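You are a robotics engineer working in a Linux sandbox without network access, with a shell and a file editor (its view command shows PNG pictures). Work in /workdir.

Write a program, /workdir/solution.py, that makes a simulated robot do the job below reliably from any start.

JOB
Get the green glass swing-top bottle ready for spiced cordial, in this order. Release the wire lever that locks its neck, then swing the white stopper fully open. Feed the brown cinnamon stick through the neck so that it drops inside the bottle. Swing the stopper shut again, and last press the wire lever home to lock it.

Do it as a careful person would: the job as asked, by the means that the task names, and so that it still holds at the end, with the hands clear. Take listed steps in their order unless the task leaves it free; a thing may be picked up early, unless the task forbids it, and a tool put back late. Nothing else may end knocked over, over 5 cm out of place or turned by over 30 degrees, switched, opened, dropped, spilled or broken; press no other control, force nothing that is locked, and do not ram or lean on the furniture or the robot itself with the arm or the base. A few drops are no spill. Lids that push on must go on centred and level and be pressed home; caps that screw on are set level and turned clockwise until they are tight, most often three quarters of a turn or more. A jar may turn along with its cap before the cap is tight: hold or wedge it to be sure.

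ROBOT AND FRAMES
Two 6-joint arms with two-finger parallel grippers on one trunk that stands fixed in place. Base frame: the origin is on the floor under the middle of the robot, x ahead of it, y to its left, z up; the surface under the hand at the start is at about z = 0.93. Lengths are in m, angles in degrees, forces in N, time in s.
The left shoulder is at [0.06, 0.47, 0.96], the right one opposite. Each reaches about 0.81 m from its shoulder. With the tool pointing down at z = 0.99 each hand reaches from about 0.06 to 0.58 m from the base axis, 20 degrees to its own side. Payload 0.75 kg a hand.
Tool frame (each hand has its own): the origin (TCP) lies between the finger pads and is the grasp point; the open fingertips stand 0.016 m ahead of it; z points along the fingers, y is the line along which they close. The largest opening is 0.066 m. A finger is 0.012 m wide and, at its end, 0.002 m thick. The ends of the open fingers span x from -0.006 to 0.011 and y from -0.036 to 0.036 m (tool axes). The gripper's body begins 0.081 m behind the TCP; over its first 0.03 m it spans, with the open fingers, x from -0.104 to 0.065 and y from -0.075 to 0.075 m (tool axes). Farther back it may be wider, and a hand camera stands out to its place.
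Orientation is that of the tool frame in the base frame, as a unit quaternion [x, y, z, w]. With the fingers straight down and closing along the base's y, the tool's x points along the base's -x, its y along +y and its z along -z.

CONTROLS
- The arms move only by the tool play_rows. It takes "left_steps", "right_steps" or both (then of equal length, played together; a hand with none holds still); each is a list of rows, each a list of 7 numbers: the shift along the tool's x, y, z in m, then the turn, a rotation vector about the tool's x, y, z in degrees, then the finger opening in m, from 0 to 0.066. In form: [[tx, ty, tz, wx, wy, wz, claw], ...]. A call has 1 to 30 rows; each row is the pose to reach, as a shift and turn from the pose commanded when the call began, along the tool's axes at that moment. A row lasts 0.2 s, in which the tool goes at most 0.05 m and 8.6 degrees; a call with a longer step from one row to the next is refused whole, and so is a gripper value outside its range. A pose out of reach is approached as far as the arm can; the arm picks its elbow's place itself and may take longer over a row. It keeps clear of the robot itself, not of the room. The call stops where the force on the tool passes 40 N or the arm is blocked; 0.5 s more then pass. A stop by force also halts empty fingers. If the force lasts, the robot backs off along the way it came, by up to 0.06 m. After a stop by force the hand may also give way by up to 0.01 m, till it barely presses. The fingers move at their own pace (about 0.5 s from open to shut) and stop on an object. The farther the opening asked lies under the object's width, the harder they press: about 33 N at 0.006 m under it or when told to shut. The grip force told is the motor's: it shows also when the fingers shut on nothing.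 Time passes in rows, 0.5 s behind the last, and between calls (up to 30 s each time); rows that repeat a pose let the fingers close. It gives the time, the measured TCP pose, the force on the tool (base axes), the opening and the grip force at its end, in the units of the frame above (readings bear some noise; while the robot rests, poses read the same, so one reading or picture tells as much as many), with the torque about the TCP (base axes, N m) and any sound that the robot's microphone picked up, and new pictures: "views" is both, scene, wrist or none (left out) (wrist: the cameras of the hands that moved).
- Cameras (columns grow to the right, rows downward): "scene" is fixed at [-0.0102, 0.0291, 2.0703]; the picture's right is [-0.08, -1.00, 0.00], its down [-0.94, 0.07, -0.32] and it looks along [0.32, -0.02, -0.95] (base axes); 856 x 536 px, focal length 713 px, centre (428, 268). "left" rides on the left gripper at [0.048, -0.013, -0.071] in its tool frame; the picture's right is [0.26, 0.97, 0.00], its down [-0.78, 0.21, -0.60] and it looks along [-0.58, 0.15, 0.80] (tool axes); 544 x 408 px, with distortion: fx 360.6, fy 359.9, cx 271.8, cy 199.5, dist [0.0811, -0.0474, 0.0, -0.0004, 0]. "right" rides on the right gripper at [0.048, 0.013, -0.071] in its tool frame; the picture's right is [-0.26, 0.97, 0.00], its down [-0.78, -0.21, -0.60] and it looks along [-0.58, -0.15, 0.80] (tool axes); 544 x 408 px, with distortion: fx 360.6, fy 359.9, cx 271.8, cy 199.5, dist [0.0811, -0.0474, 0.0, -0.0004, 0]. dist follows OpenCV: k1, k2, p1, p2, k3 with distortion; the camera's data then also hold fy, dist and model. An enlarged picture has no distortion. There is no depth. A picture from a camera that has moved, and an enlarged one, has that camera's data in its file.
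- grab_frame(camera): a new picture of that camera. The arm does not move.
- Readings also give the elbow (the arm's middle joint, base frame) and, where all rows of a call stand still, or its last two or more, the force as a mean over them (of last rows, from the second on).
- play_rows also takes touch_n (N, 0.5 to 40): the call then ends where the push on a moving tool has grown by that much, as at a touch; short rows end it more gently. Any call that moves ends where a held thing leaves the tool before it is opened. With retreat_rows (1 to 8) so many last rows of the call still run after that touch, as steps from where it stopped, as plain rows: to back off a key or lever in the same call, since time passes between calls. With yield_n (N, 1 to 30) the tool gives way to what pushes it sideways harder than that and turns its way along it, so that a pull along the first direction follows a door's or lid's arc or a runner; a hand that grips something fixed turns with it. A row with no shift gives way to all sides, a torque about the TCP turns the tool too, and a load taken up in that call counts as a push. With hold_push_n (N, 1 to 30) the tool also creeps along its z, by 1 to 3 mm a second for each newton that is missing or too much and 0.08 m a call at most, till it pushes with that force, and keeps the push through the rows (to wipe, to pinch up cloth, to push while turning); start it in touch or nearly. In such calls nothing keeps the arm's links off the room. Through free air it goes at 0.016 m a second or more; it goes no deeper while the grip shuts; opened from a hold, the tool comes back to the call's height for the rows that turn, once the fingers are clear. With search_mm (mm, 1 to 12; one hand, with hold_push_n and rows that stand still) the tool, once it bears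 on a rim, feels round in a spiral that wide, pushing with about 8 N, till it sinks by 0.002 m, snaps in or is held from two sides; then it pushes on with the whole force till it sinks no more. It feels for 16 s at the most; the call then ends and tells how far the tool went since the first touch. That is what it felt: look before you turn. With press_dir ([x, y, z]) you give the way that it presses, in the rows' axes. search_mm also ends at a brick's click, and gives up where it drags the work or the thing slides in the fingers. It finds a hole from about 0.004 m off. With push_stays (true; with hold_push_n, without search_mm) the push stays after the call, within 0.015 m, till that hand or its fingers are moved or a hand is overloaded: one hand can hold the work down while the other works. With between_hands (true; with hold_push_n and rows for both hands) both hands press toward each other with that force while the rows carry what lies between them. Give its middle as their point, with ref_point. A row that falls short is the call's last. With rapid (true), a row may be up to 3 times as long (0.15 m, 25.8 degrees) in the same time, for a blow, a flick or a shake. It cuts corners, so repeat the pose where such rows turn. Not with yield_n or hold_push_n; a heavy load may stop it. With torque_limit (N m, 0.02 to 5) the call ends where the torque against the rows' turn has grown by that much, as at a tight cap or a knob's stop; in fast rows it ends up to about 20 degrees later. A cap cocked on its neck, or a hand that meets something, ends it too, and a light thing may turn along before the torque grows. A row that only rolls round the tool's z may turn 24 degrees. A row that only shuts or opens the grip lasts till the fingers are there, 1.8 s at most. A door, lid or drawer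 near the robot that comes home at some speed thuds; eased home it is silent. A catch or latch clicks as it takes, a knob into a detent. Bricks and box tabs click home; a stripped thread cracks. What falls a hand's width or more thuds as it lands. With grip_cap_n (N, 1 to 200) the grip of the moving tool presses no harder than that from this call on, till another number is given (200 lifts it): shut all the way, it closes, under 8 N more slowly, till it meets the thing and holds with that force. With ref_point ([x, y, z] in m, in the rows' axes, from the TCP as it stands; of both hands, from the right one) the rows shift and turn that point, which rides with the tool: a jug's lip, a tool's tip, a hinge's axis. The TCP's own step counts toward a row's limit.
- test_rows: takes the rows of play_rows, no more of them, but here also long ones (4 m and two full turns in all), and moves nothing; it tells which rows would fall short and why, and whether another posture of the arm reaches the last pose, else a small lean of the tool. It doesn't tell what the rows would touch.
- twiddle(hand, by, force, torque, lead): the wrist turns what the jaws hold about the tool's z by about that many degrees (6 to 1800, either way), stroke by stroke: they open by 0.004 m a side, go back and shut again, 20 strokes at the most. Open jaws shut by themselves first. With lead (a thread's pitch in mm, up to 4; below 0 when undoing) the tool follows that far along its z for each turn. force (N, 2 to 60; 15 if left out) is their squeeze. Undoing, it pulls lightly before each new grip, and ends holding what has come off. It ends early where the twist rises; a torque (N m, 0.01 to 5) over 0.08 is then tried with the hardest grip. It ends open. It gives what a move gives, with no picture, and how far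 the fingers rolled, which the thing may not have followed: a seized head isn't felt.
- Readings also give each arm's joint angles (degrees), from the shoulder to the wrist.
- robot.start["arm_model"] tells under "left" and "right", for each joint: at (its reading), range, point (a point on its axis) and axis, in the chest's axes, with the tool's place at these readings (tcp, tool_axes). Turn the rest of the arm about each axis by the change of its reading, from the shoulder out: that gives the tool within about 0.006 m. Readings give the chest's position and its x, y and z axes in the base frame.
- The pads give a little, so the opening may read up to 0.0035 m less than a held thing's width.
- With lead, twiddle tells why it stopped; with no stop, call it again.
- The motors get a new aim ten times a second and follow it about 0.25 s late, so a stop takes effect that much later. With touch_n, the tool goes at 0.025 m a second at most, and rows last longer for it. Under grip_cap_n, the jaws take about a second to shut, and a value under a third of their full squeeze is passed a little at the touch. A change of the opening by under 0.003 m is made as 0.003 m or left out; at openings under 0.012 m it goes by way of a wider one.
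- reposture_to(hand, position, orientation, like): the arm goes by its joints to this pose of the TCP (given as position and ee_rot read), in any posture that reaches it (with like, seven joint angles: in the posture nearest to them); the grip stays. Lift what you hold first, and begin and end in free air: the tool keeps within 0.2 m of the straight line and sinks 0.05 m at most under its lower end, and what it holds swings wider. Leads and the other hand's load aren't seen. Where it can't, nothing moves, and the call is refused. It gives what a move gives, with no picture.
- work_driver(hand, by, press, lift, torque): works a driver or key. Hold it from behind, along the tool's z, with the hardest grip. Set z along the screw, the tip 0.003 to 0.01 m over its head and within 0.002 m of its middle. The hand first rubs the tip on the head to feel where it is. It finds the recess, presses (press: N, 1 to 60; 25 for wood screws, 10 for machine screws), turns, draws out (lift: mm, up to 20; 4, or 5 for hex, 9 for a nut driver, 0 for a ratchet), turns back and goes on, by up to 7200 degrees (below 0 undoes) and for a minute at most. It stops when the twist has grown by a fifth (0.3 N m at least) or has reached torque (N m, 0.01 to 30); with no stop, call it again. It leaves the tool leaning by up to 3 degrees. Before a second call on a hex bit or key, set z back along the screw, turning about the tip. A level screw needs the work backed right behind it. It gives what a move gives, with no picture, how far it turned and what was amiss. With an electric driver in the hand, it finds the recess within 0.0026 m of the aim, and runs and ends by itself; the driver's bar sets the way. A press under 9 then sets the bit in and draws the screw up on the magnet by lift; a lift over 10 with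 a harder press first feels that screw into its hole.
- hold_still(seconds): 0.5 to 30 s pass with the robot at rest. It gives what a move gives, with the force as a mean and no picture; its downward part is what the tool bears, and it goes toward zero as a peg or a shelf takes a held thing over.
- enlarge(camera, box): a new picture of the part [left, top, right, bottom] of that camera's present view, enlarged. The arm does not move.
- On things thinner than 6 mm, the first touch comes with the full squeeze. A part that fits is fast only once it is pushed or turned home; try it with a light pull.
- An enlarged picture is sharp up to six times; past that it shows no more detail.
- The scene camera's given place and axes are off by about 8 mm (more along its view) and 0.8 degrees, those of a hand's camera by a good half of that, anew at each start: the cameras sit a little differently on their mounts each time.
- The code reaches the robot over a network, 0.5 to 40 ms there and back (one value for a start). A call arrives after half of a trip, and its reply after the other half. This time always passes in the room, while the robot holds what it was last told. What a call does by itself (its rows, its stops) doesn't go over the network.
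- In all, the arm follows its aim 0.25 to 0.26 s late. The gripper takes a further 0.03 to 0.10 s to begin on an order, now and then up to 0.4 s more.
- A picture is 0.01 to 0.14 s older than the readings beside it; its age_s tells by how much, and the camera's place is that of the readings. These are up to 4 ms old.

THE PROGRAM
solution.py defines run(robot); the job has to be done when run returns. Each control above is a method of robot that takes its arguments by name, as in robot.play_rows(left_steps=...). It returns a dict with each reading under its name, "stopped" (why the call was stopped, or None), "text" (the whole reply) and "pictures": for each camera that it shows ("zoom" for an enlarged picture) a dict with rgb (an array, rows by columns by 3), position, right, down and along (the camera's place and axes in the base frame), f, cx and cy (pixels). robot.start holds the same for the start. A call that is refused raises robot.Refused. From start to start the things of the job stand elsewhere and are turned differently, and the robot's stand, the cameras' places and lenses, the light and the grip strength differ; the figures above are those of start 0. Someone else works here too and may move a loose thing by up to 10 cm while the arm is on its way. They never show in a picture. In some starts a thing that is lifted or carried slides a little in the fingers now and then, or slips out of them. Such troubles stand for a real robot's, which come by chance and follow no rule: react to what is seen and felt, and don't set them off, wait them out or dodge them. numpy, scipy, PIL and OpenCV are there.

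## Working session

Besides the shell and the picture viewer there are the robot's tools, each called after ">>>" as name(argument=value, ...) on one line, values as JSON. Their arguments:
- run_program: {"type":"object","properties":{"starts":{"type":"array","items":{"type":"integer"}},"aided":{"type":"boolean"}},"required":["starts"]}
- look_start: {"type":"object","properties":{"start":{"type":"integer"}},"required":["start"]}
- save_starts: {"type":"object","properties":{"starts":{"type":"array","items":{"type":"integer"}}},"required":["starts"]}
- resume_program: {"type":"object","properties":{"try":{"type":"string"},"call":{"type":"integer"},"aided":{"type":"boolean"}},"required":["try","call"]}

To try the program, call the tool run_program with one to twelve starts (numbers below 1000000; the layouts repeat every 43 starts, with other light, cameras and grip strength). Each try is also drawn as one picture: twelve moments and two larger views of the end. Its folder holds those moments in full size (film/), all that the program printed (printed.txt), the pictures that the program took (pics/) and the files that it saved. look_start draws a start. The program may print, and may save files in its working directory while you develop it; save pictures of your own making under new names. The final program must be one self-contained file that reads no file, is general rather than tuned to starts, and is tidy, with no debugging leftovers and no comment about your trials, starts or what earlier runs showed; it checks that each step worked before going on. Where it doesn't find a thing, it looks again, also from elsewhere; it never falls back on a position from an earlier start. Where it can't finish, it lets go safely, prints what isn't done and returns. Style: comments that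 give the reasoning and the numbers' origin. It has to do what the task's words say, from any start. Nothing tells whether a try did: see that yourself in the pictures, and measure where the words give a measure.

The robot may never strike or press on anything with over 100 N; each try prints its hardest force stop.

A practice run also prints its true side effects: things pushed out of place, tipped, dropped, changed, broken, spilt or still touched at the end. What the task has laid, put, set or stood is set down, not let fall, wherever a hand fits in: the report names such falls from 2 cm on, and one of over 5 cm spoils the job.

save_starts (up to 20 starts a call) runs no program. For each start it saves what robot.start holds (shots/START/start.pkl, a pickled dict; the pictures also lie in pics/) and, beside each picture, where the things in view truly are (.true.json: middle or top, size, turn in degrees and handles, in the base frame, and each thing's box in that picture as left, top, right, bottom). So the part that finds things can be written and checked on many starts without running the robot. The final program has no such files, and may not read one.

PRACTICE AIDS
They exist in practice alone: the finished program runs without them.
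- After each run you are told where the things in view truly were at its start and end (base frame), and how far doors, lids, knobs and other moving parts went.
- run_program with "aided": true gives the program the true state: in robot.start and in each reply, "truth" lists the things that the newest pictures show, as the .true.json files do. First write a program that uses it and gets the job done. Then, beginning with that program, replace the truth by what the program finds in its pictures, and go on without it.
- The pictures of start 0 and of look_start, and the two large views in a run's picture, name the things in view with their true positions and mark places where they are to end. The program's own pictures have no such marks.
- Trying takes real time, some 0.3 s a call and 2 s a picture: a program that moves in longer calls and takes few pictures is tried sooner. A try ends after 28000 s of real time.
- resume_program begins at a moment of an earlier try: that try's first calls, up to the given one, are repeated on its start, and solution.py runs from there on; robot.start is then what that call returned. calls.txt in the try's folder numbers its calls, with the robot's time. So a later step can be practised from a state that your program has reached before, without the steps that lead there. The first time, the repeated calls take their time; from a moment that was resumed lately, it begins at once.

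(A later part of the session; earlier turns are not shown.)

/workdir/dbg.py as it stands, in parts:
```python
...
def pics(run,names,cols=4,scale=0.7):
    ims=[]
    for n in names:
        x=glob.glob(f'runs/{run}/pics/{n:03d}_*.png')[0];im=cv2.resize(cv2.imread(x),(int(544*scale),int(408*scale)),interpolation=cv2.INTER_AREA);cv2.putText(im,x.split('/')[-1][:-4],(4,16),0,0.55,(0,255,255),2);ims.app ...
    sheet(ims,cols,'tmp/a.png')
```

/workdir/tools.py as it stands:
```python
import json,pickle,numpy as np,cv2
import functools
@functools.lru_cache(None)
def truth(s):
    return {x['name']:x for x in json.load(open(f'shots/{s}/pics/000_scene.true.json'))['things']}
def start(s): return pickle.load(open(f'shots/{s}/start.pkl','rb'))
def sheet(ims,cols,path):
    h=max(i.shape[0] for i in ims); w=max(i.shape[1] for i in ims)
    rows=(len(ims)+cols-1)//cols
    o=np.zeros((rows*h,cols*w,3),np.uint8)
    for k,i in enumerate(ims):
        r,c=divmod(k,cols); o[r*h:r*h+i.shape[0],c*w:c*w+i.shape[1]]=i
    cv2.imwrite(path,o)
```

>>> run_program(starts=[2002,2013,2014,2015,2016,2017,2018,2019,2020,2021,2022,2023])

```text
start 2002: the program ran to its end; ended at 472 s after 300 calls; force stops 0; side effects: none; picture: runs/039_start2002/film.png
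truly, at the start (base frame, m): apple bottle wire lever middle [0.479, 0.051, 1.107], turned to -0.0 degrees (shut 0.0, open 60.0); apple bottle stopper middle [0.495, 0.043, 1.142], turned to -0.0 degrees (shut 0.0, open 130.0); cinnamon stick middle [0.459, -0.124, 0.934], turned -46.0 degrees; apple bottle middle [0.494, 0.043, 1.032], turned -118.0 degrees; dip bowl middle [0.655, 0.545, 0.96], turned 0.0 degrees; pistachio middle [0.653, 0.359, 0.942], turned -100.0 degrees; pistachio middle [0.653, 0.335, 0.942], turned -120.0 degrees; pistachio middle [0.667, 0.377, 0.942], turned 174.0 degrees; pistachio middle [0.663, 0.347, 0.941], turned -86.0 degrees; round table mat middle [0.675, 0.535, 0.931], turned 0.0 degrees; pistachio middle [0.674, 0.366, 0.941], turned -148.0 degrees; pistachio middle [0.685, 0.381, 0.943], turned 116.0 degrees
truly, at the end (base frame, m): apple bottle wire lever middle [0.495, 0.042, 1.107], turned to -0.0 degrees (shut 0.0, open 60.0); apple bottle stopper middle [0.51, 0.033, 1.142], turned to -0.0 degrees (shut 0.0, open 130.0); cinnamon stick middle [0.508, 0.021, 0.968], turned 172.0 degrees; apple bottle middle [0.51, 0.033, 1.032], turned -120.0 degrees; dip bowl middle [0.655, 0.545, 0.96], turned 0.0 degrees; pistachio middle [0.653, 0.359, 0.942], turned -100.0 degrees; pistachio middle [0.653, 0.335, 0.942], turned -120.0 degrees; pistachio middle [0.667, 0.377, 0.942], turned 174.0 degrees; pistachio middle [0.663, 0.347, 0.941], turned -86.0 degrees; round table mat middle [0.675, 0.535, 0.931], turned 0.0 degrees; pistachio middle [0.674, 0.366, 0.941], turned -148.0 degrees; pistachio middle [0.685, 0.381, 0.943], turned 116.0 degrees; grey bowl middle [0.685, 0.347, 0.962], turned 0.0 degrees; pistachio middle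 [0.669, 0.324, 0.942], turned -68.0 degrees
truly, parts that move: apple bottle wire lever turns from 0 (shut) to 60 (open) degrees: -0 at the start, -0 to 60 on the way, -0 at the end; apple bottle stopper turns from 0 (shut) to 130 (open) degrees: -0 at the start, -0 to 130 on the way, -0 at the end; drawer unit top drawer slides from 0 (shut) to 400 (open) mm: 0 at the start, 0 to 0 on the way, 0 at the end; drawer unit third drawer slides from 0 (shut) to 400 (open) mm: 0 at the start, 0 to 0 on the way, 0 at the end
Done.

start 2013: the program ran to its end; ended at 554 s after 340 calls; force stops 0; side effects: none; picture: runs/039_start2013/film.png
truly, at the start (base frame, m): apple bottle wire lever middle [0.473, 0.122, 1.107], turned to -0.0 degrees (shut 0.0, open 60.0); apple bottle stopper middle [0.491, 0.122, 1.142], turned to -0.0 degrees (shut 0.0, open 130.0); cinnamon stick middle [0.332, -0.238, 0.934], turned 68.0 degrees; apple bottle middle [0.49, 0.122, 1.032], turned -90.0 degrees; pistachio middle [0.603, 0.485, 0.942], turned -120.0 degrees; pistachio middle [0.603, 0.509, 0.942], turned -100.0 degrees; pistachio middle [0.613, 0.497, 0.941], turned -86.0 degrees; pistachio middle [0.619, 0.474, 0.942], turned -68.0 degrees; pistachio middle [0.617, 0.527, 0.942], turned 174.0 degrees; pistachio middle [0.626, 0.484, 0.941], turned -33.0 degrees; grey bowl middle [0.635, 0.497, 0.962], turned 0.0 degrees; pistachio middle [0.624, 0.516, 0.941], turned -148.0 degrees; pistachio middle [0.634, 0.469, 0.942], turned 30.0 degrees; pistachio middle [0.636, 0.497, 0.941], turned 92.0 degrees; pistachio middle [0.635, 0.531, 0.943], turned 116.0 degrees; grounds cup middle [0.636, -0.45, 0.967], turned -90.0 degrees
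truly, at the end (base frame, m): apple bottle wire lever middle [0.467, 0.12, 1.107], turned to -0.0 degrees (shut 0.0, open 60.0); apple bottle stopper middle [0.485, 0.119, 1.142], turned to -0.0 degrees (shut 0.0, open 130.0); apple bottle middle [0.484, 0.119, 1.032], turned -93.0 degrees; coffee mill crank middle [0.66, -0.506, 1.119], turned to -0.0 degrees (shut 0.0, open 360.0); pistachio middle [0.603, 0.485, 0.942], turned -120.0 degrees; pistachio middle [0.603, 0.509, 0.942], turned -100.0 degrees; pistachio middle [0.613, 0.497, 0.941], turned -86.0 degrees; pistachio middle [0.619, 0.474, 0.942], turned -68.0 degrees; pistachio middle [0.617, 0.527, 0.942], turned 174.0 degrees; pistachio middle [0.626, 0.484, 0.941], turned -33.0 degrees; grey bowl middle [0.635, 0.497, 0.962], turned 0.0 degrees; pistachio middle [0.624, 0.516, 0.941], turned -148.0 degrees; pistachio middle [0.634, 0.469, 0.942], turned 30.0 degrees; grounds cup middle [0.636, -0.45, 0.967], turned -90.0 degrees; pistachio middle [0.636, 0.497, 0.941], turned 92.0 degrees; coffee mill middle [0.66, -0.45, 1.011], turned -90.0 degrees
truly, parts that move: apple bottle wire lever turns from 0 (shut) to 60 (open) degrees: -0 at the start, -0 to 60 on the way, -0 at the end; apple bottle stopper turns from 0 (shut) to 130 (open) degrees: -0 at the start, -0 to 130 on the way, -0 at the end; mug wall cupboard flap turns from 0 (shut) to 85 (open) degrees: 0 at the start, 0 to 0 on the way, 0 at the end; baking cabinet top drawer slides from 0 (shut) to 400 (open) mm: 0 at the start, 0 to 0 on the way, 0 at the end; drawer unit top drawer slides from 0 (shut) to 400 (open) mm: 0 at the start, 0 to 0 on the way, 0 at the end; coffee mill crank turns from 0 (shut) to 360 (open) degrees: -0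 at the start, -0 to -0 on the way, -0 at the end
Could not drop the cinnamon stick into the bottle: the stick is not in the fingers.
Done.

start 2014: the program ran to its end; ended at 480 s after 296 calls; force stops 0; side effects: none; picture: runs/039_start2014/film.png
truly, at the start (base frame, m): apple bottle wire lever middle [0.555, -0.042, 1.107], turned to -0.0 degrees (shut 0.0, open 60.0); apple bottle stopper middle [0.539, -0.048, 1.142], turned to -0.0 degrees (shut 0.0, open 130.0); cinnamon stick middle [0.355, -0.072, 0.934], turned 57.0 degrees; apple bottle middle [0.54, -0.048, 1.032], turned 113.0 degrees; coffee mill crank middle [0.66, -0.506, 1.119], turned to -0.0 degrees (shut 0.0, open 360.0); pistachio middle [0.603, 0.485, 0.942], turned -120.0 degrees; pistachio middle [0.603, 0.509, 0.942], turned -100.0 degrees; pistachio middle [0.613, 0.497, 0.941], turned -86.0 degrees; pistachio middle [0.619, 0.474, 0.942], turned -68.0 degrees; pistachio middle [0.617, 0.527, 0.942], turned 174.0 degrees; pistachio middle [0.626, 0.484, 0.941], turned -33.0 degrees; grey bowl middle [0.635, 0.497, 0.962], turned 0.0 degrees; pistachio middle [0.624, 0.516, 0.941], turned -148.0 degrees; pistachio middle [0.634, 0.469, 0.942], turned 30.0 degrees; pistachio middle [0.636, 0.497, 0.941], turned 92.0 degrees; grounds cup middle [0.636, -0.45, 0.967], turned -90.0 degrees
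truly, at the end (base frame, m): apple bottle wire lever middle [0.55, -0.044, 1.107], turned to -0.0 degrees (shut 0.0, open 60.0); apple bottle stopper middle [0.535, -0.052, 1.142], turned to -0.0 degrees (shut 0.0, open 130.0); cinnamon stick middle [0.536, -0.052, 0.961], turned 116.0 degrees; apple bottle middle [0.535, -0.051, 1.032], turned 115.0 degrees; coffee mill crank middle [0.66, -0.506, 1.119], turned to -0.0 degrees (shut 0.0, open 360.0); pistachio middle [0.603, 0.485, 0.942], turned -120.0 degrees; pistachio middle [0.603, 0.509, 0.942], turned -100.0 degrees; pistachio middle [0.613, 0.497, 0.941], turned -86.0 degrees; pistachio middle [0.619, 0.474, 0.942], turned -68.0 degrees; pistachio middle [0.617, 0.527, 0.942], turned 174.0 degrees; pistachio middle [0.626, 0.484, 0.941], turned -33.0 degrees; grey bowl middle [0.635, 0.497, 0.962], turned 0.0 degrees; pistachio middle [0.624, 0.516, 0.941], turned -148.0 degrees; pistachio middle [0.634, 0.469, 0.942], turned 30.0 degrees; pistachio middle [0.636, 0.497, 0.941], turned 92.0 degrees; pistachio middle [0.635, 0.531, 0.943], turned 116.0 degrees
truly, parts that move: apple bottle wire lever turns from 0 (shut) to 60 (open) degrees: -0 at the start, -0 to 60 on the way, -0 at the end; apple bottle stopper turns from 0 (shut) to 130 (open) degrees: -0 at the start, -0 to 130 on the way, -0 at the end; coffee mill crank turns from 0 (shut) to 360 (open) degrees: -0 at the start, -0 to -0 on the way, -0 at the end; baking cabinet top drawer slides from 0 (shut) to 400 (open) mm: 0 at the start, 0 to 0 on the way, 0 at the end; drawer unit top drawer slides from 0 (shut) to 400 (open) mm: 0 at the start, 0 to 0 on the way, 0 at the end; drawer unit third drawer slides from 0 (shut) to 400 (open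) mm: 0 at the start, 0 to 0 on the way, 0 at the end
Done.

start 2015: the program ran to its end; ended at 499 s after 315 calls; force stops 0; side effects: none; picture: runs/039_start2015/film.png
truly, at the start (base frame, m): apple bottle wire lever middle [0.485, 0.077, 1.107], turned to -0.0 degrees (shut 0.0, open 60.0); apple bottle stopper middle [0.499, 0.067, 1.142], turned to -0.0 degrees (shut 0.0, open 130.0); cinnamon stick middle [0.637, -0.277, 0.934], turned 121.0 degrees; apple bottle middle [0.498, 0.067, 1.032], turned -128.0 degrees
truly, at the end (base frame, m): apple bottle wire lever middle [0.484, 0.079, 1.107], turned to -0.0 degrees (shut 0.0, open 60.0); apple bottle stopper middle [0.498, 0.068, 1.142], turned to -0.0 degrees (shut 0.0, open 130.0); cinnamon stick middle [0.499, 0.07, 0.969], turned -3.0 degrees; apple bottle middle [0.498, 0.069, 1.032], turned -127.0 degrees
truly, parts that move: apple bottle wire lever turns from 0 (shut) to 60 (open) degrees: -0 at the start, -0 to 60 on the way, -0 at the end; apple bottle stopper turns from 0 (shut) to 130 (open) degrees: -0 at the start, -0 to 130 on the way, -0 at the end; drawer unit top drawer slides from 0 (shut) to 400 (open) mm: 0 at the start, 0 to 0 on the way, 0 at the end; baking cabinet top drawer slides from 0 (shut) to 400 (open) mm: 0 at the start, 0 to 0 on the way, 0 at the end
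Done.

start 2016: the program ran to its end; ended at 454 s after 288 calls; force stops 0; side effects: none; picture: runs/039_start2016/film.png
truly, at the start (base frame, m): apple bottle wire lever middle [0.417, 0.039, 1.107], turned to -0.0 degrees (shut 0.0, open 60.0); apple bottle stopper middle [0.434, 0.036, 1.142], turned to -0.0 degrees (shut 0.0, open 130.0); cinnamon stick middle [0.443, -0.094, 0.934], turned -31.0 degrees; apple bottle middle [0.433, 0.036, 1.032], turned -101.0 degrees; pistachio middle [0.653, 0.459, 0.942], turned -100.0 degrees; pistachio middle [0.653, 0.435, 0.942], turned -120.0 degrees; coffee mill crank middle [0.71, -0.556, 1.119], turned to -0.0 degrees (shut 0.0, open 360.0); pistachio middle [0.663, 0.447, 0.941], turned -86.0 degrees; pistachio middle [0.667, 0.477, 0.942], turned 174.0 degrees; pistachio middle [0.669, 0.424, 0.942], turned -68.0 degrees; pistachio middle [0.674, 0.466, 0.941], turned -148.0 degrees; pistachio middle [0.676, 0.434, 0.941], turned -33.0 degrees; grey bowl middle [0.685, 0.447, 0.962], turned 0.0 degrees; pistachio middle [0.685, 0.481, 0.943], turned 116.0 degrees; pistachio middle [0.686, 0.447, 0.941], turned 92.0 degrees; pistachio middle [0.684, 0.419, 0.942], turned 30.0 degrees
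truly, at the end (base frame, m): apple bottle wire lever middle [0.417, 0.036, 1.107], turned to -0.0 degrees (shut 0.0, open 60.0); apple bottle stopper middle [0.434, 0.032, 1.142], turned to -0.0 degrees (shut 0.0, open 130.0); cinnamon stick middle [0.438, 0.02, 0.968], turned -127.0 degrees; apple bottle middle [0.433, 0.032, 1.032], turned -103.0 degrees; pistachio middle [0.653, 0.459, 0.942], turned -100.0 degrees; pistachio middle [0.653, 0.435, 0.942], turned -120.0 degrees; coffee mill crank middle [0.71, -0.556, 1.119], turned to -0.0 degrees (shut 0.0, open 360.0); pistachio middle [0.663, 0.447, 0.941], turned -86.0 degrees; pistachio middle [0.667, 0.477, 0.942], turned 174.0 degrees; pistachio middle [0.669, 0.424, 0.942], turned -68.0 degrees; pistachio middle [0.674, 0.466, 0.941], turned -148.0 degrees; pistachio middle [0.676, 0.434, 0.941], turned -33.0 degrees; grey bowl middle [0.685, 0.447, 0.962], turned 0.0 degrees; pistachio middle [0.685, 0.481, 0.943], turned 116.0 degrees; pistachio middle [0.686, 0.447, 0.941], turned 92.0 degrees; pistachio middle [0.684, 0.419, 0.942], turned 30.0 degrees
truly, parts that move: apple bottle wire lever turns from 0 (shut) to 60 (open) degrees: -0 at the start, -0 to 60 on the way, -0 at the end; apple bottle stopper turns from 0 (shut) to 130 (open) degrees: -0 at the start, -0 to 130 on the way, -0 at the end; coffee mill crank turns from 0 (shut) to 360 (open) degrees: -0 at the start, -0 to -0 on the way, -0 at the end; drawer unit top drawer slides from 0 (shut) to 400 (open) mm: 0 at the start, 0 to 0 on the way, 0 at the end; baking cabinet top drawer slides from 0 (shut) to 400 (open) mm: 0 at the start, 0 to 0 on the way, 0 at the end; drawer unit third drawer slides from 0 (shut) to 400 (open)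 mm: 0 at the start, 0 to 0 on the way, 0 at the end
Done.

start 2017: the program ran to its end; ended at 466 s after 300 calls; force stops 0; side effects: none; picture: runs/039_start2017/film.png
truly, at the start (base frame, m): apple bottle wire lever middle [0.603, -0.06, 1.107], turned to -0.0 degrees (shut 0.0, open 60.0); apple bottle stopper middle [0.586, -0.058, 1.142], turned to -0.0 degrees (shut 0.0, open 130.0); cinnamon stick middle [0.355, -0.185, 0.934], turned 1.0 degrees; apple bottle middle [0.587, -0.058, 1.032], turned 83.0 degrees; dip bowl middle [0.605, 0.495, 0.96], turned 0.0 degrees; round table mat middle [0.625, 0.485, 0.931], turned 0.0 degrees; pistachio middle [0.603, 0.309, 0.942], turned -100.0 degrees; pistachio middle [0.617, 0.327, 0.942], turned 174.0 degrees; pistachio middle [0.603, 0.285, 0.942], turned -120.0 degrees; pistachio middle [0.613, 0.297, 0.941], turned -86.0 degrees; pistachio middle [0.624, 0.316, 0.941], turned -148.0 degrees; pistachio middle [0.635, 0.331, 0.943], turned 116.0 degrees; grey bowl middle [0.635, 0.297, 0.962], turned 0.0 degrees; pistachio middle [0.619, 0.274, 0.942], turned -68.0 degrees; pistachio middle [0.647, 0.33, 0.942], turned 145.0 degrees; pistachio middle [0.626, 0.284, 0.941], turned -33.0 degrees
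truly, at the end (base frame, m): apple bottle wire lever middle [0.607, -0.054, 1.107], turned to -0.0 degrees (shut 0.0, open 60.0); apple bottle stopper middle [0.59, -0.052, 1.142], turned to 0.0 degrees (shut 0.0, open 130.0); cinnamon stick middle [0.589, -0.054, 0.969], turned 28.0 degrees; apple bottle middle [0.591, -0.052, 1.032], turned 84.0 degrees; dip bowl middle [0.605, 0.495, 0.96], turned 0.0 degrees; round table mat middle [0.625, 0.485, 0.931], turned 0.0 degrees; pistachio middle [0.603, 0.309, 0.942], turned -100.0 degrees; pistachio middle [0.617, 0.327, 0.942], turned 174.0 degrees; pistachio middle [0.603, 0.285, 0.942], turned -120.0 degrees; pistachio middle [0.613, 0.297, 0.941], turned -86.0 degrees; pistachio middle [0.624, 0.316, 0.941], turned -148.0 degrees; pistachio middle [0.635, 0.331, 0.943], turned 116.0 degrees; grey bowl middle [0.635, 0.297, 0.962], turned 0.0 degrees; pistachio middle [0.619, 0.274, 0.942], turned -68.0 degrees; pistachio middle [0.647, 0.33, 0.942], turned 145.0 degrees; pistachio middle [0.626, 0.284, 0.941], turned -33.0 degrees
truly, parts that move: apple bottle wire lever turns from 0 (shut) to 60 (open) degrees: -0 at the start, -0 to 60 on the way, -0 at the end; apple bottle stopper turns from 0 (shut) to 130 (open) degrees: -0 at the start, -0 to 130 on the way, 0 at the end; drawer unit top drawer slides from 0 (shut) to 400 (open) mm: 0 at the start, 0 to 0 on the way, 0 at the end
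Done.

start 2018: the program ran to its end; ended at 407 s after 257 calls; force stops 0; side effects: none; picture: runs/039_start2018/film.png
truly, at the start (base frame, m): apple bottle wire lever middle [0.504, 0.023, 1.107], turned to -0.0 degrees (shut 0.0, open 60.0); apple bottle stopper middle [0.488, 0.017, 1.142], turned to -0.0 degrees (shut 0.0, open 130.0); cinnamon stick middle [0.453, -0.095, 0.934], turned -20.0 degrees; apple bottle middle [0.489, 0.017, 1.032], turned 111.0 degrees; pistachio middle [0.674, 0.466, 0.941], turned -148.0 degrees; grey bowl middle [0.685, 0.447, 0.962], turned 0.0 degrees; pistachio middle [0.676, 0.434, 0.941], turned -33.0 degrees; pistachio middle [0.685, 0.481, 0.943], turned 116.0 degrees; pistachio middle [0.686, 0.447, 0.941], turned 92.0 degrees; pistachio middle [0.684, 0.419, 0.942], turned 30.0 degrees; dip bowl middle [0.655, 0.645, 0.96], turned 0.0 degrees; grounds cup middle [0.686, -0.5, 0.967], turned -90.0 degrees; coffee mill middle [0.71, -0.5, 1.011], turned -90.0 degrees; pistachio middle [0.693, 0.46, 0.941], turned 145.0 degrees
truly, at the end (base frame, m): apple bottle wire lever middle [0.507, 0.024, 1.107], turned to -0.0 degrees (shut 0.0, open 60.0); apple bottle stopper middle [0.491, 0.018, 1.142], turned to -0.0 degrees (shut 0.0, open 130.0); cinnamon stick middle [0.49, 0.018, 0.969], turned 54.0 degrees; apple bottle middle [0.492, 0.019, 1.032], turned 109.0 degrees; pistachio middle [0.674, 0.466, 0.941], turned -148.0 degrees; pistachio middle [0.676, 0.434, 0.941], turned -33.0 degrees; grey bowl middle [0.685, 0.447, 0.962], turned 0.0 degrees; pistachio middle [0.685, 0.481, 0.943], turned 116.0 degrees; pistachio middle [0.686, 0.447, 0.941], turned 92.0 degrees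; pistachio middle [0.684, 0.419, 0.942], turned 30.0 degrees; dip bowl middle [0.655, 0.645, 0.96], turned 0.0 degrees; grounds cup middle [0.686, -0.5, 0.967], turned -90.0 degrees; coffee mill middle [0.71, -0.5, 1.011], turned -90.0 degrees; pistachio middle [0.693, 0.46, 0.941], turned 145.0 degrees
truly, parts that move: apple bottle wire lever turns from 0 (shut) to 60 (open) degrees: -0 at the start, -0 to 60 on the way, -0 at the end; apple bottle stopper turns from 0 (shut) to 130 (open) degrees: -0 at the start, -0 to 130 on the way, -0 at the end; drawer unit top drawer slides from 0 (shut) to 400 (open) mm: 0 at the start, 0 to 0 on the way, 0 at the end; coffee mill crank turns from 0 (shut) to 360 (open) degrees: -0 at the start, -0 to -0 on the way, -0 at the end; baking cabinet top drawer slides from 0 (shut) to 400 (open) mm: 0 at the start, 0 to 0 on the way, 0 at the end; drawer unit third drawer slides from 0 (shut) to 400 (open) mm: 0 at the start, 0 to 0 on the way, 0 at the end
Done.

start 2019: the program ran to its end; ended at 371 s after 238 calls; force stops 0; side effects: none; picture: runs/039_start2019/film.png
truly, at the start (base frame, m): apple bottle wire lever middle [0.471, 0.027, 1.107], turned to -0.0 degrees (shut 0.0, open 60.0); apple bottle stopper middle [0.455, 0.035, 1.142], turned to -0.0 degrees (shut 0.0, open 130.0); cinnamon stick middle [0.555, -0.167, 0.934], turned 37.0 degrees; apple bottle middle [0.456, 0.035, 1.032], turned 62.0 degrees; pistachio middle [0.653, 0.459, 0.942], turned -100.0 degrees; pistachio middle [0.653, 0.435, 0.942], turned -120.0 degrees; pistachio middle [0.663, 0.447, 0.941], turned -86.0 degrees; pistachio middle [0.667, 0.477, 0.942], turned 174.0 degrees; pistachio middle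 [0.669, 0.424, 0.942], turned -68.0 degrees; pistachio middle [0.674, 0.466, 0.941], turned -148.0 degrees; grey bowl middle [0.685, 0.447, 0.962], turned 0.0 degrees; pistachio middle [0.676, 0.434, 0.941], turned -33.0 degrees; pistachio middle [0.685, 0.481, 0.943], turned 116.0 degrees; pistachio middle [0.686, 0.447, 0.941], turned 92.0 degrees; pistachio middle [0.684, 0.419, 0.942], turned 30.0 degrees; dip bowl middle [0.655, 0.645, 0.96], turned 0.0 degrees
truly, at the end (base frame, m): apple bottle wire lever middle [0.475, 0.025, 1.107], turned to -0.0 degrees (shut 0.0, open 60.0); apple bottle stopper middle [0.46, 0.032, 1.142], turned to -0.0 degrees (shut 0.0, open 130.0); cinnamon stick middle [0.467, 0.019, 0.969], turned 35.0 degrees; apple bottle middle [0.46, 0.032, 1.032], turned 65.0 degrees; pistachio middle [0.653, 0.459, 0.942], turned -100.0 degrees; pistachio middle [0.653, 0.435, 0.942], turned -120.0 degrees; pistachio middle [0.663, 0.447, 0.941], turned -86.0 degrees; pistachio middle [0.667, 0.477, 0.942], turned 174.0 degrees; pistachio middle [0.669, 0.424, 0.942], turned -68.0 degrees; pistachio middle [0.674, 0.466, 0.941], turned -148.0 degrees; pistachio middle [0.676, 0.434, 0.941], turned -33.0 degrees; grey bowl middle [0.685, 0.447, 0.962], turned 0.0 degrees; pistachio middle [0.685, 0.481, 0.943], turned 116.0 degrees; pistachio middle [0.686, 0.447, 0.941], turned 92.0 degrees; pistachio middle [0.684, 0.419, 0.942], turned 30.0 degrees; dip bowl middle [0.655, 0.645, 0.96], turned 0.0 degrees
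truly, parts that move: apple bottle wire lever turns from 0 (shut) to 60 (open) degrees: -0 at the start, -0 to 60 on the way, -0 at the end; apple bottle stopper turns from 0 (shut) to 130 (open) degrees: -0 at the start, -0 to 130 on the way, -0 at the end; drawer unit top drawer slides from 0 (shut) to 400 (open) mm: 0 at the start, 0 to 0 on the way, 0 at the end; coffee mill crank turns from 0 (shut) to 360 (open) degrees: -0 at the start, -0 to -0 on the way, -0 at the end; baking cabinet top drawer slides from 0 (shut) to 400 (open) mm: 0 at the start, 0 to 0 on the way, 0 at the end; drawer unit third drawer slides from 0 (shut) to 400 (open) mm: 0 at the start, 0 to 0 on the way, 0 at the end
Done.

start 2020: the program ran to its end; ended at 451 s after 283 calls; force stops 0; side effects: none; picture: runs/039_start2020/film.png
truly, at the start (base frame, m): apple bottle wire lever middle [0.488, 0.061, 1.107], turned to -0.0 degrees (shut 0.0, open 60.0); apple bottle stopper middle [0.503, 0.07, 1.142], turned to -0.0 degrees (shut 0.0, open 130.0); cinnamon stick middle [0.382, -0.156, 0.934], turned -33.0 degrees; apple bottle middle [0.502, 0.07, 1.032], turned -58.0 degrees; coffee mill crank middle [0.61, -0.456, 1.119], turned to -0.0 degrees (shut 0.0, open 360.0); pistachio middle [0.553, 0.535, 0.942], turned -120.0 degrees; pistachio middle [0.553, 0.559, 0.942], turned -100.0 degrees; pistachio middle [0.569, 0.524, 0.942], turned -68.0 degrees; pistachio middle [0.563, 0.547, 0.941], turned -86.0 degrees; pistachio middle [0.576, 0.534, 0.941], turned -33.0 degrees; grey bowl middle [0.585, 0.547, 0.962], turned 0.0 degrees; coffee canister middle [0.58, -0.57, 0.97], turned -90.0 degrees; pistachio middle [0.567, 0.577, 0.942],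 turned 174.0 degrees; pistachio middle [0.584, 0.519, 0.942], turned 30.0 degrees; pistachio middle [0.574, 0.566, 0.941], turned -148.0 degrees; coffee mill middle [0.61, -0.4, 1.011], turned -90.0 degrees
truly, at the end (base frame, m): apple bottle wire lever middle [0.483, 0.052, 1.107], turned to -0.0 degrees (shut 0.0, open 60.0); apple bottle stopper middle [0.499, 0.059, 1.142], turned to -0.0 degrees (shut 0.0, open 130.0); cinnamon stick middle [0.509, 0.054, 0.968], turned -117.0 degrees; apple bottle middle [0.498, 0.059, 1.032], turned -67.0 degrees; coffee mill crank middle [0.61, -0.456, 1.119], turned to -0.0 degrees (shut 0.0, open 360.0); pistachio middle [0.553, 0.535, 0.942], turned -120.0 degrees; pistachio middle [0.553, 0.559, 0.942], turned -100.0 degrees; pistachio middle [0.569, 0.524, 0.942], turned -68.0 degrees; pistachio middle [0.563, 0.547, 0.941], turned -86.0 degrees; coffee canister middle [0.58, -0.57, 0.97], turned -90.0 degrees; pistachio middle [0.576, 0.534, 0.941], turned -33.0 degrees; grey bowl middle [0.585, 0.547, 0.962], turned 0.0 degrees; pistachio middle [0.567, 0.577, 0.942], turned 174.0 degrees; pistachio middle [0.584, 0.519, 0.942], turned 30.0 degrees; pistachio middle [0.574, 0.566, 0.941], turned -148.0 degrees; coffee mill middle [0.61, -0.4, 1.011], turned -90.0 degrees
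truly, parts that move: apple bottle wire lever turns from 0 (shut) to 60 (open) degrees: -0 at the start, -0 to 60 on the way, -0 at the end; apple bottle stopper turns from 0 (shut) to 130 (open) degrees: -0 at the start, -0 to 130 on the way, -0 at the end; coffee mill crank turns from 0 (shut) to 360 (open) degrees: -0 at the start, -0 to -0 on the way, -0 at the end; mug wall cupboard flap turns from 0 (shut) to 85 (open) degrees: 0 at the start, 0 to 0 on the way, 0 at the end; baking cabinet top drawer slides from 0 (shut) to 400 (open) mm: 0 at the start, 0 to 0 on the way, 0 at the end; drawer unit top drawer slides from 0 (shut) to 400 (open) mm: 0 at the start, 0 to 0 on the way, 0 at the end; coffee maker switch turns from 0 (shut) to 24 (open) degrees: -0 at the start, -0 to -0 on the way, -0 at the end
Done.

start 2021: the program ran to its end; ended at 449 s after 278 calls; force stops 0; side effects: none; picture: runs/039_start2021/film.png
truly, at the start (base frame, m): apple bottle wire lever middle [0.337, -0.028, 1.107], turned to -0.0 degrees (shut 0.0, open 60.0); apple bottle stopper middle [0.354, -0.032, 1.142], turned to -0.0 degrees (shut 0.0, open 130.0); cinnamon stick middle [0.425, -0.225, 0.934], turned 40.0 degrees; apple bottle middle [0.353, -0.032, 1.032], turned -103.0 degrees; pistachio middle [0.603, 0.485, 0.942], turned -120.0 degrees; pistachio middle [0.613, 0.497, 0.941], turned -86.0 degrees; pistachio middle [0.619, 0.474, 0.942], turned -68.0 degrees; pistachio middle [0.617, 0.527, 0.942], turned 174.0 degrees; pistachio middle [0.626, 0.484, 0.941], turned -33.0 degrees; grey bowl middle [0.635, 0.497, 0.962], turned 0.0 degrees; pistachio middle [0.624, 0.516, 0.941], turned -148.0 degrees; pistachio middle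 [0.634, 0.469, 0.942], turned 30.0 degrees; pistachio middle [0.636, 0.497, 0.941], turned 92.0 degrees; pistachio middle [0.635, 0.531, 0.943], turned 116.0 degrees; grounds cup middle [0.636, -0.45, 0.967], turned -90.0 degrees; coffee mill middle [0.66, -0.45, 1.011], turned -90.0 degrees
truly, at the end (base frame, m): apple bottle wire lever middle [0.34, -0.032, 1.107], turned to -0.0 degrees (shut 0.0, open 60.0); apple bottle stopper middle [0.356, -0.036, 1.142], turned to -0.0 degrees (shut 0.0, open 130.0); cinnamon stick middle [0.353, -0.043, 0.967], turned -92.0 degrees; apple bottle middle [0.356, -0.036, 1.032], turned -102.0 degrees; coffee mill crank middle [0.66, -0.506, 1.119], turned to -0.0 degrees (shut 0.0, open 360.0); pistachio middle [0.603, 0.485, 0.942], turned -120.0 degrees; pistachio middle [0.613, 0.497, 0.941], turned -86.0 degrees; pistachio middle [0.619, 0.474, 0.942], turned -68.0 degrees; pistachio middle [0.617, 0.527, 0.942], turned 174.0 degrees; pistachio middle [0.626, 0.484, 0.941], turned -33.0 degrees; grey bowl middle [0.635, 0.497, 0.962], turned 0.0 degrees; pistachio middle [0.624, 0.516, 0.941], turned -148.0 degrees; pistachio middle [0.634, 0.469, 0.942], turned 30.0 degrees; pistachio middle [0.636, 0.497, 0.941], turned 92.0 degrees; grounds cup middle [0.636, -0.45, 0.967], turned -90.0 degrees; coffee mill middle [0.66, -0.45, 1.011], turned -90.0 degrees
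truly, parts that move: apple bottle wire lever turns from 0 (shut) to 60 (open) degrees: -0 at the start, -0 to 60 on the way, -0 at the end; apple bottle stopper turns from 0 (shut) to 130 (open) degrees: -0 at the start, -0 to 130 on the way, -0 at the end; mug wall cupboard flap turns from 0 (shut) to 85 (open) degrees: 0 at the start, 0 to 0 on the way, 0 at the end; baking cabinet top drawer slides from 0 (shut) to 400 (open) mm: 0 at the start, 0 to 0 on the way, 0 at the end; drawer unit top drawer slides from 0 (shut) to 400 (open) mm: 0 at the start, 0 to 0 on the way, 0 at the end; coffee mill crank turns from 0 (shut) to 360 (open) degrees: -0 at the start, -0 to -0 on the way, -0 at the end
Done.

start 2022: the program ran to its end; ended at 375 s after 232 calls; force stops 0; side effects: none; picture: runs/039_start2022/film.png
truly, at the start (base frame, m): apple bottle wire lever middle [0.455, -0.012, 1.107], turned to -0.0 degrees (shut 0.0, open 60.0); apple bottle stopper middle [0.456, 0.005, 1.142], turned to -0.0 degrees (shut 0.0, open 130.0); cinnamon stick middle [0.587, -0.15, 0.934], turned -18.0 degrees; apple bottle middle [0.456, 0.004, 1.032], turned -4.0 degrees; pistachio middle [0.603, 0.409, 0.942], turned -100.0 degrees; pistachio middle [0.603, 0.385, 0.942], turned -120.0 degrees; dip bowl middle [0.605, 0.595, 0.96], turned 0.0 degrees; pistachio middle [0.617, 0.427, 0.942], turned 174.0 degrees; pistachio middle [0.613, 0.397, 0.941], turned -86.0 degrees; pistachio middle [0.624, 0.416, 0.941], turned -148.0 degrees; pistachio middle [0.619, 0.374, 0.942], turned -68.0 degrees; grey bowl middle [0.635, 0.397, 0.962], turned 0.0 degrees; pistachio middle [0.635, 0.431, 0.943], turned 116.0 degrees; pistachio middle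 [0.626, 0.384, 0.941], turned -33.0 degrees; pistachio middle [0.636, 0.397, 0.941], turned 92.0 degrees; grounds cup middle [0.636, -0.55, 0.967], turned -90.0 degrees
truly, at the end (base frame, m): apple bottle wire lever middle [0.451, -0.012, 1.107], turned to -0.0 degrees (shut 0.0, open 60.0); apple bottle stopper middle [0.453, 0.006, 1.142], turned to -0.0 degrees (shut 0.0, open 130.0); cinnamon stick middle [0.441, -0.002, 0.968], turned -61.0 degrees; apple bottle middle [0.452, 0.005, 1.032], turned -6.0 degrees; pistachio middle [0.603, 0.409, 0.942], turned -100.0 degrees; pistachio middle [0.603, 0.385, 0.942], turned -120.0 degrees; dip bowl middle [0.605, 0.595, 0.96], turned 0.0 degrees; pistachio middle [0.617, 0.427, 0.942], turned 174.0 degrees; pistachio middle [0.613, 0.397, 0.941], turned -86.0 degrees; coffee mill crank middle [0.66, -0.606, 1.119], turned to -0.0 degrees (shut 0.0, open 360.0); pistachio middle [0.624, 0.416, 0.941], turned -148.0 degrees; pistachio middle [0.619, 0.374, 0.942], turned -68.0 degrees; grey bowl middle [0.635, 0.397, 0.962], turned 0.0 degrees; pistachio middle [0.635, 0.431, 0.943], turned 116.0 degrees; pistachio middle [0.626, 0.384, 0.941], turned -33.0 degrees; pistachio middle [0.636, 0.397, 0.941], turned 92.0 degrees
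truly, parts that move: apple bottle wire lever turns from 0 (shut) to 60 (open) degrees: -0 at the start, -0 to 60 on the way, -0 at the end; apple bottle stopper turns from 0 (shut) to 130 (open) degrees: -0 at the start, -0 to 130 on the way, -0 at the end; drawer unit top drawer slides from 0 (shut) to 400 (open) mm: 0 at the start, 0 to 0 on the way, 0 at the end; coffee mill crank turns from 0 (shut) to 360 (open) degrees: -0 at the start, -0 to -0 on the way, -0 at the end
Could not drop the cinnamon stick into the bottle: the stick was not seen where it should be.
Done.

start 2023: the program ran to its end; ended at 479 s after 306 calls; force stops 0; side effects: none; picture: runs/039_start2023/film.png
truly, at the start (base frame, m): apple bottle wire lever middle [0.509, 0.053, 1.107], turned to -0.0 degrees (shut 0.0, open 60.0); apple bottle stopper middle [0.525, 0.045, 1.142], turned to -0.0 degrees (shut 0.0, open 130.0); cinnamon stick middle [0.508, -0.29, 0.934], turned -115.0 degrees; apple bottle middle [0.524, 0.045, 1.032], turned -118.0 degrees; coffee mill crank middle [0.66, -0.506, 1.119], turned to -0.0 degrees (shut 0.0, open 360.0); pistachio middle [0.603, 0.485, 0.942], turned -120.0 degrees; pistachio middle [0.603, 0.509, 0.942], turned -100.0 degrees; pistachio middle [0.613, 0.497, 0.941], turned -86.0 degrees; pistachio middle [0.619, 0.474, 0.942], turned -68.0 degrees; pistachio middle [0.617, 0.527, 0.942], turned 174.0 degrees; pistachio middle [0.626, 0.484, 0.941], turned -33.0 degrees; grey bowl middle [0.635, 0.497, 0.962], turned 0.0 degrees; pistachio middle [0.624, 0.516, 0.941], turned -148.0 degrees; pistachio middle [0.634, 0.469, 0.942], turned 30.0 degrees; pistachio middle [0.636, 0.497, 0.941], turned 92.0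 degrees; grounds cup middle [0.636, -0.45, 0.967], turned -90.0 degrees
truly, at the end (base frame, m): apple bottle wire lever middle [0.512, 0.046, 1.107], turned to -0.0 degrees (shut 0.0, open 60.0); apple bottle stopper middle [0.526, 0.037, 1.142], turned to -0.0 degrees (shut 0.0, open 130.0); cinnamon stick middle [0.525, 0.038, 0.962], turned -76.0 degrees; apple bottle middle [0.525, 0.038, 1.032], turned -123.0 degrees; coffee mill crank middle [0.66, -0.506, 1.119], turned to -0.0 degrees (shut 0.0, open 360.0); pistachio middle [0.603, 0.485, 0.942], turned -120.0 degrees; pistachio middle [0.603, 0.509, 0.942], turned -100.0 degrees; pistachio middle [0.613, 0.497, 0.941], turned -86.0 degrees; pistachio middle [0.619, 0.474, 0.942], turned -68.0 degrees; pistachio middle [0.617, 0.527, 0.942], turned 174.0 degrees; pistachio middle [0.626, 0.484, 0.941], turned -33.0 degrees; grey bowl middle [0.635, 0.497, 0.962], turned 0.0 degrees; pistachio middle [0.624, 0.516, 0.941], turned -148.0 degrees; pistachio middle [0.634, 0.469, 0.942], turned 30.0 degrees; grounds cup middle [0.636, -0.45, 0.967], turned -90.0 degrees; coffee mill middle [0.66, -0.45, 1.011], turned -90.0 degrees
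truly, parts that move: apple bottle wire lever turns from 0 (shut) to 60 (open) degrees: -0 at the start, -0 to 60 on the way, -0 at the end; apple bottle stopper turns from 0 (shut) to 130 (open) degrees: -0 at the start, -0 to 130 on the way, -0 at the end; coffee mill crank turns from 0 (shut) to 360 (open) degrees: -0 at the start, -0 to -0 on the way, -0 at the end; mug wall cupboard flap turns from 0 (shut) to 85 (open) degrees: 0 at the start, 0 to 0 on the way, 0 at the end; baking cabinet top drawer slides from 0 (shut) to 400 (open) mm: 0 at the start, 0 to 0 on the way, 0 at the end; drawer unit top drawer slides from 0 (shut) to 400 (open) mm: 0 at the start, 0 to 0 on the way, 0 at the end
Done.
```

View /workdir/runs/039_start2013/film.png

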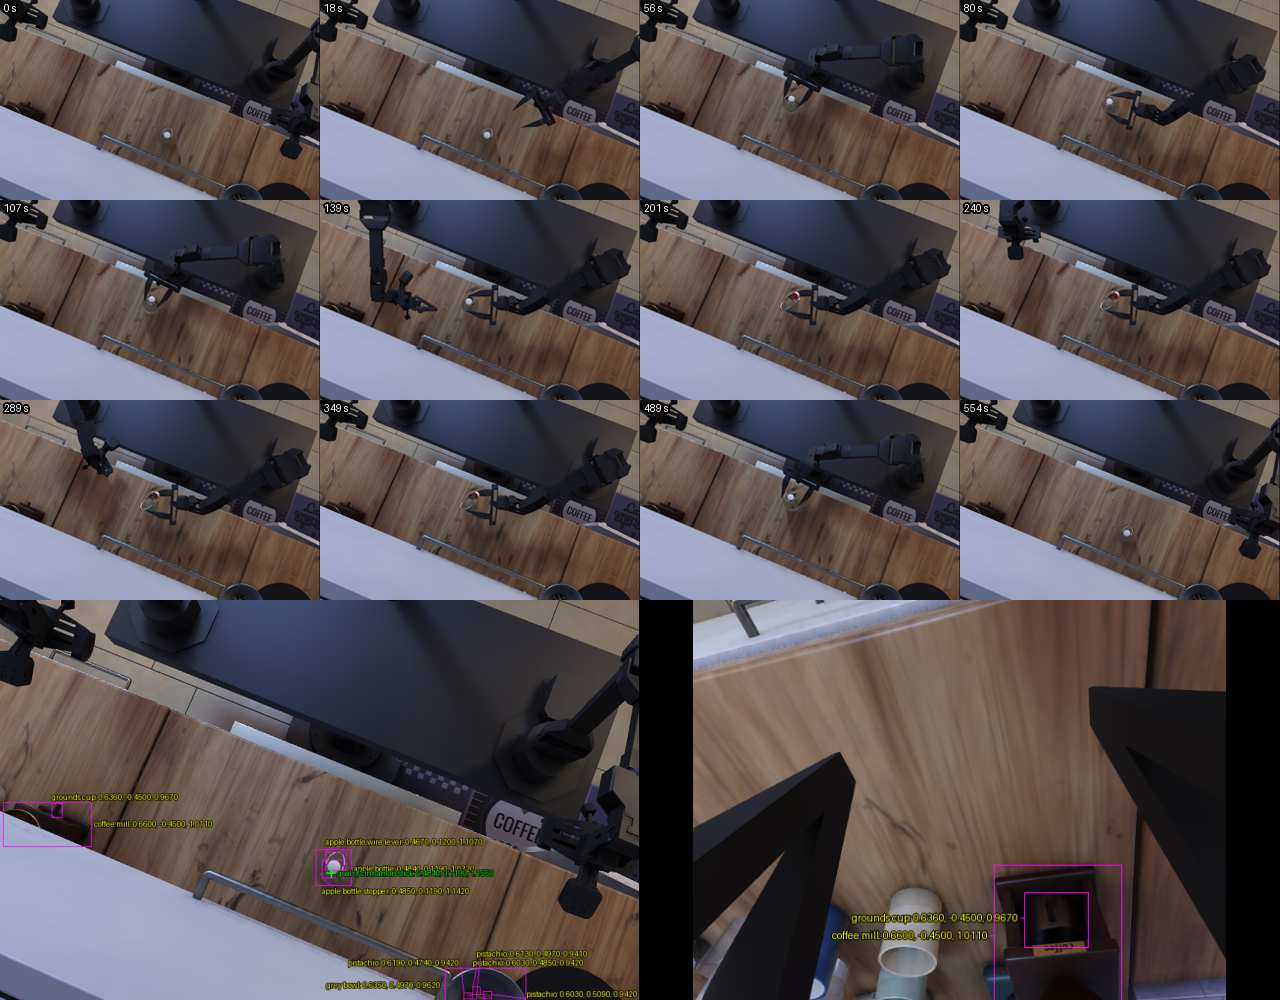

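```bash
cd /workdir && cp core.py old/core_039.py; ls runs/039_start2013/pics/*.png | xargs -n1 basename | sed 's/.png//;s/_zoom//' | tr '\n' ' '; ls runs/039_start2013/film
```

```text
000_left 000_right 000_scene 001_scene 002 003_scene 004 010 013 015 017 020 022 024 028 031 033 036 038 041 043 046 053 057 060 062 067 070 073 075 078 080 083 089 092 096 098 102 107 117 119 123 131 135 137 147 154_scene 155 159 163 184 187 189 195_scene 196 200 202 218 220 223 224 229 230 234 235 239 240 249_scene 250 251 252 253 259 262 267 277 279 284 292 298 300 303 305 308 310 312 314 316 319 325 328 331 333 335 340 344 347 349 351 353 355 357 360 362 364 369 372 377 379 00_0s.png
01_18s.png
02_56s.png
03_80s.png
04_107s.png
05_139s.png
06_201s.png
07_240s.png
08_289s.png
09_349s.png
10_489s.png
11_554s.png
```

```bash
cd /workdir && PYTHONPATH=.:$PYTHONPATH python -c "
from dbg import *
pics('039_start2013',[155,159,163,196,200,202,223,235,239,249,314,316,319,349,355,379],cols=4,scale=0.7)"; sed -n 135,160p runs/039_start2013/calls.txt | tr '\n' ';'
```

```text
135 212.4 s play_rows;136 212.5 s enlarge;137 213.9 s play_rows;138 215.2 s play_rows;139 216.4 s play_rows;140 217.5 s play_rows;141 218.7 s play_rows;142 219.8 s play_rows;143 220.9 s play_rows;144 226.9 s play_rows;145 229.0 s play_rows;146 230.4 s play_rows;147 231.7 s play_rows;148 236.1 s play_rows;149 238.2 s play_rows;150 240.4 s play_rows;151 243.8 s reposture_to;152 249.8 s play_rows;153 250.8 s play_rows;154 251.7 s play_rows;155 251.7 s enlarge;156 257.3 s play_rows;157 257.3 s enlarge;158 260.2 s play_rows;159 260.2 s enlarge;160 262.5 s play_rows;
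```

View /workdir/tmp/a.png

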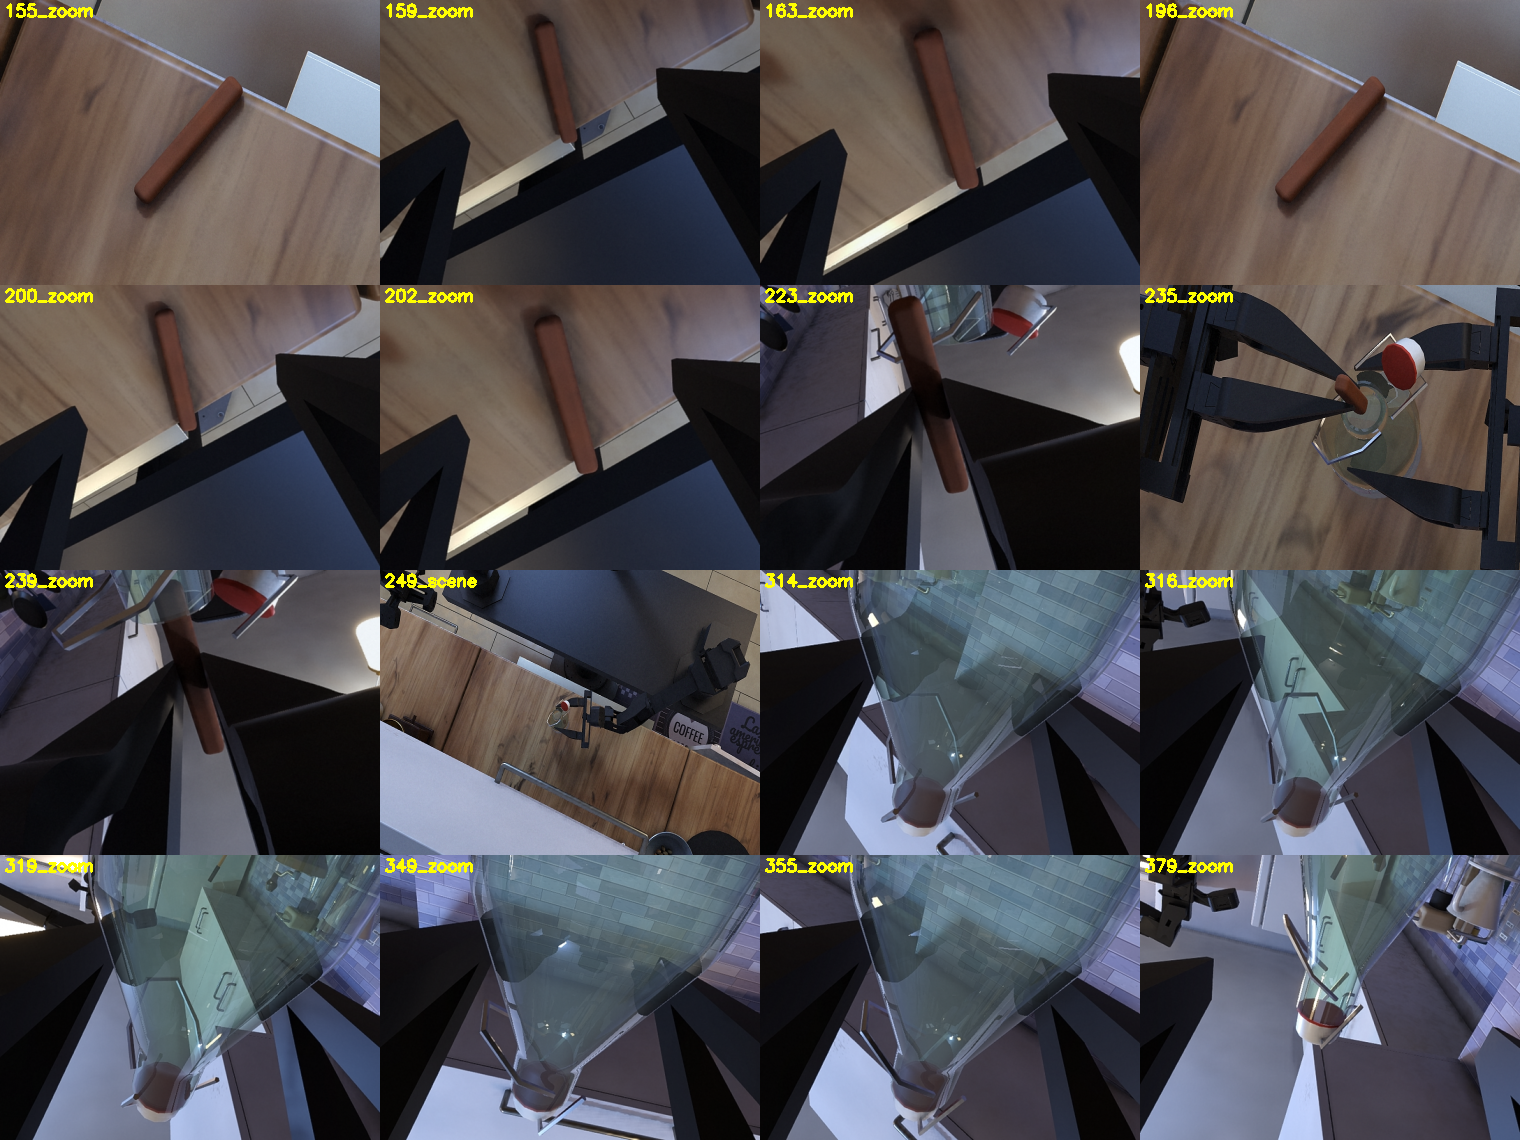

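```bash
cd /workdir && cat > solution.py <<'EOF'
def run(robot):
    r=robot.play_rows(left_steps=[[0.02*i/12,-0.3*i/12,0,0,0,0,0.066] for i in range(1,13)],views='wrist')
    t=r.get('truth');t=t.get('things',t) if isinstance(t,dict) else t
    print([(x['name'],x['centre']) for x in t if 'stick' in x['name'] or x['name']=='apple bottle'])
EOF
tail -2 runs/039_start2013/calls.txt
```

```text
339 552.3 s reposture_to
340 554.4 s play_rows
```

>>> resume_program(try="039_start2013", call=340, aided=true)

```text
start 2013: the program ran to its end; ended at 557 s after 1 calls; force stops 0; side effects: none; picture: runs/040_start2013/film.png
truly, at the start (base frame, m): apple bottle wire lever middle [0.473, 0.122, 1.107], turned to -0.0 degrees (shut 0.0, open 60.0); apple bottle stopper middle [0.491, 0.122, 1.142], turned to -0.0 degrees (shut 0.0, open 130.0); cinnamon stick middle [0.332, -0.238, 0.934], turned 68.0 degrees; apple bottle middle [0.49, 0.122, 1.032], turned -90.0 degrees; pistachio middle [0.603, 0.485, 0.942], turned -120.0 degrees; pistachio middle [0.603, 0.509, 0.942], turned -100.0 degrees; pistachio middle [0.613, 0.497, 0.941], turned -86.0 degrees; pistachio middle [0.619, 0.474, 0.942], turned -68.0 degrees; pistachio middle [0.617, 0.527, 0.942], turned 174.0 degrees; pistachio middle [0.626, 0.484, 0.941], turned -33.0 degrees; grey bowl middle [0.635, 0.497, 0.962], turned 0.0 degrees; pistachio middle [0.624, 0.516, 0.941], turned -148.0 degrees; pistachio middle [0.634, 0.469, 0.942], turned 30.0 degrees; pistachio middle [0.636, 0.497, 0.941], turned 92.0 degrees; pistachio middle [0.635, 0.531, 0.943], turned 116.0 degrees; grounds cup middle [0.636, -0.45, 0.967], turned -90.0 degrees
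truly, at the end (base frame, m): apple bottle wire lever middle [0.468, 0.12, 1.107], turned to -0.0 degrees (shut 0.0, open 60.0); apple bottle stopper middle [0.485, 0.119, 1.142], turned to -0.0 degrees (shut 0.0, open 130.0); cinnamon stick middle [0.496, 0.104, 0.969], turned -28.0 degrees; apple bottle middle [0.484, 0.119, 1.032], turned -93.0 degrees; grounds cup middle [0.636, -0.45, 0.967], turned -90.0 degrees; coffee mill middle [0.66, -0.45, 1.011], turned -90.0 degrees; coffee canister middle [0.63, -0.62, 0.97], turned -90.0 degrees; baking cabinet top drawer middle [0.473, -0.594, 0.766], slid to 0.0 (shut 0.0, open 0.4); drawer unit top drawer middle [0.469, 0.068, 0.762], slid to 0.0 (shut 0.0, open 0.4)
truly, parts that move: apple bottle wire lever turns from 0 (shut) to 60 (open) degrees: -0 at the start, -0 to 60 on the way, -0 at the end; apple bottle stopper turns from 0 (shut) to 130 (open) degrees: -0 at the start, -0 to 130 on the way, -0 at the end; mug wall cupboard flap turns from 0 (shut) to 85 (open) degrees: 0 at the start, 0 to 0 on the way, 0 at the end; baking cabinet top drawer slides from 0 (shut) to 400 (open) mm: 0 at the start, 0 to 0 on the way, 0 at the end; drawer unit top drawer slides from 0 (shut) to 400 (open) mm: 0 at the start, 0 to 0 on the way, 0 at the end
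[('cinnamon stick', [0.496, 0.104, 0.969]), ('apple bottle', [0.484, 0.119, 1.032])]
```

```bash
cd /workdir && cp core.py solution.py; ls runs | tail -2; ls runs/040*/pics
```

```text
039_start2023
040_start2013
385_left.json
385_left.png
```

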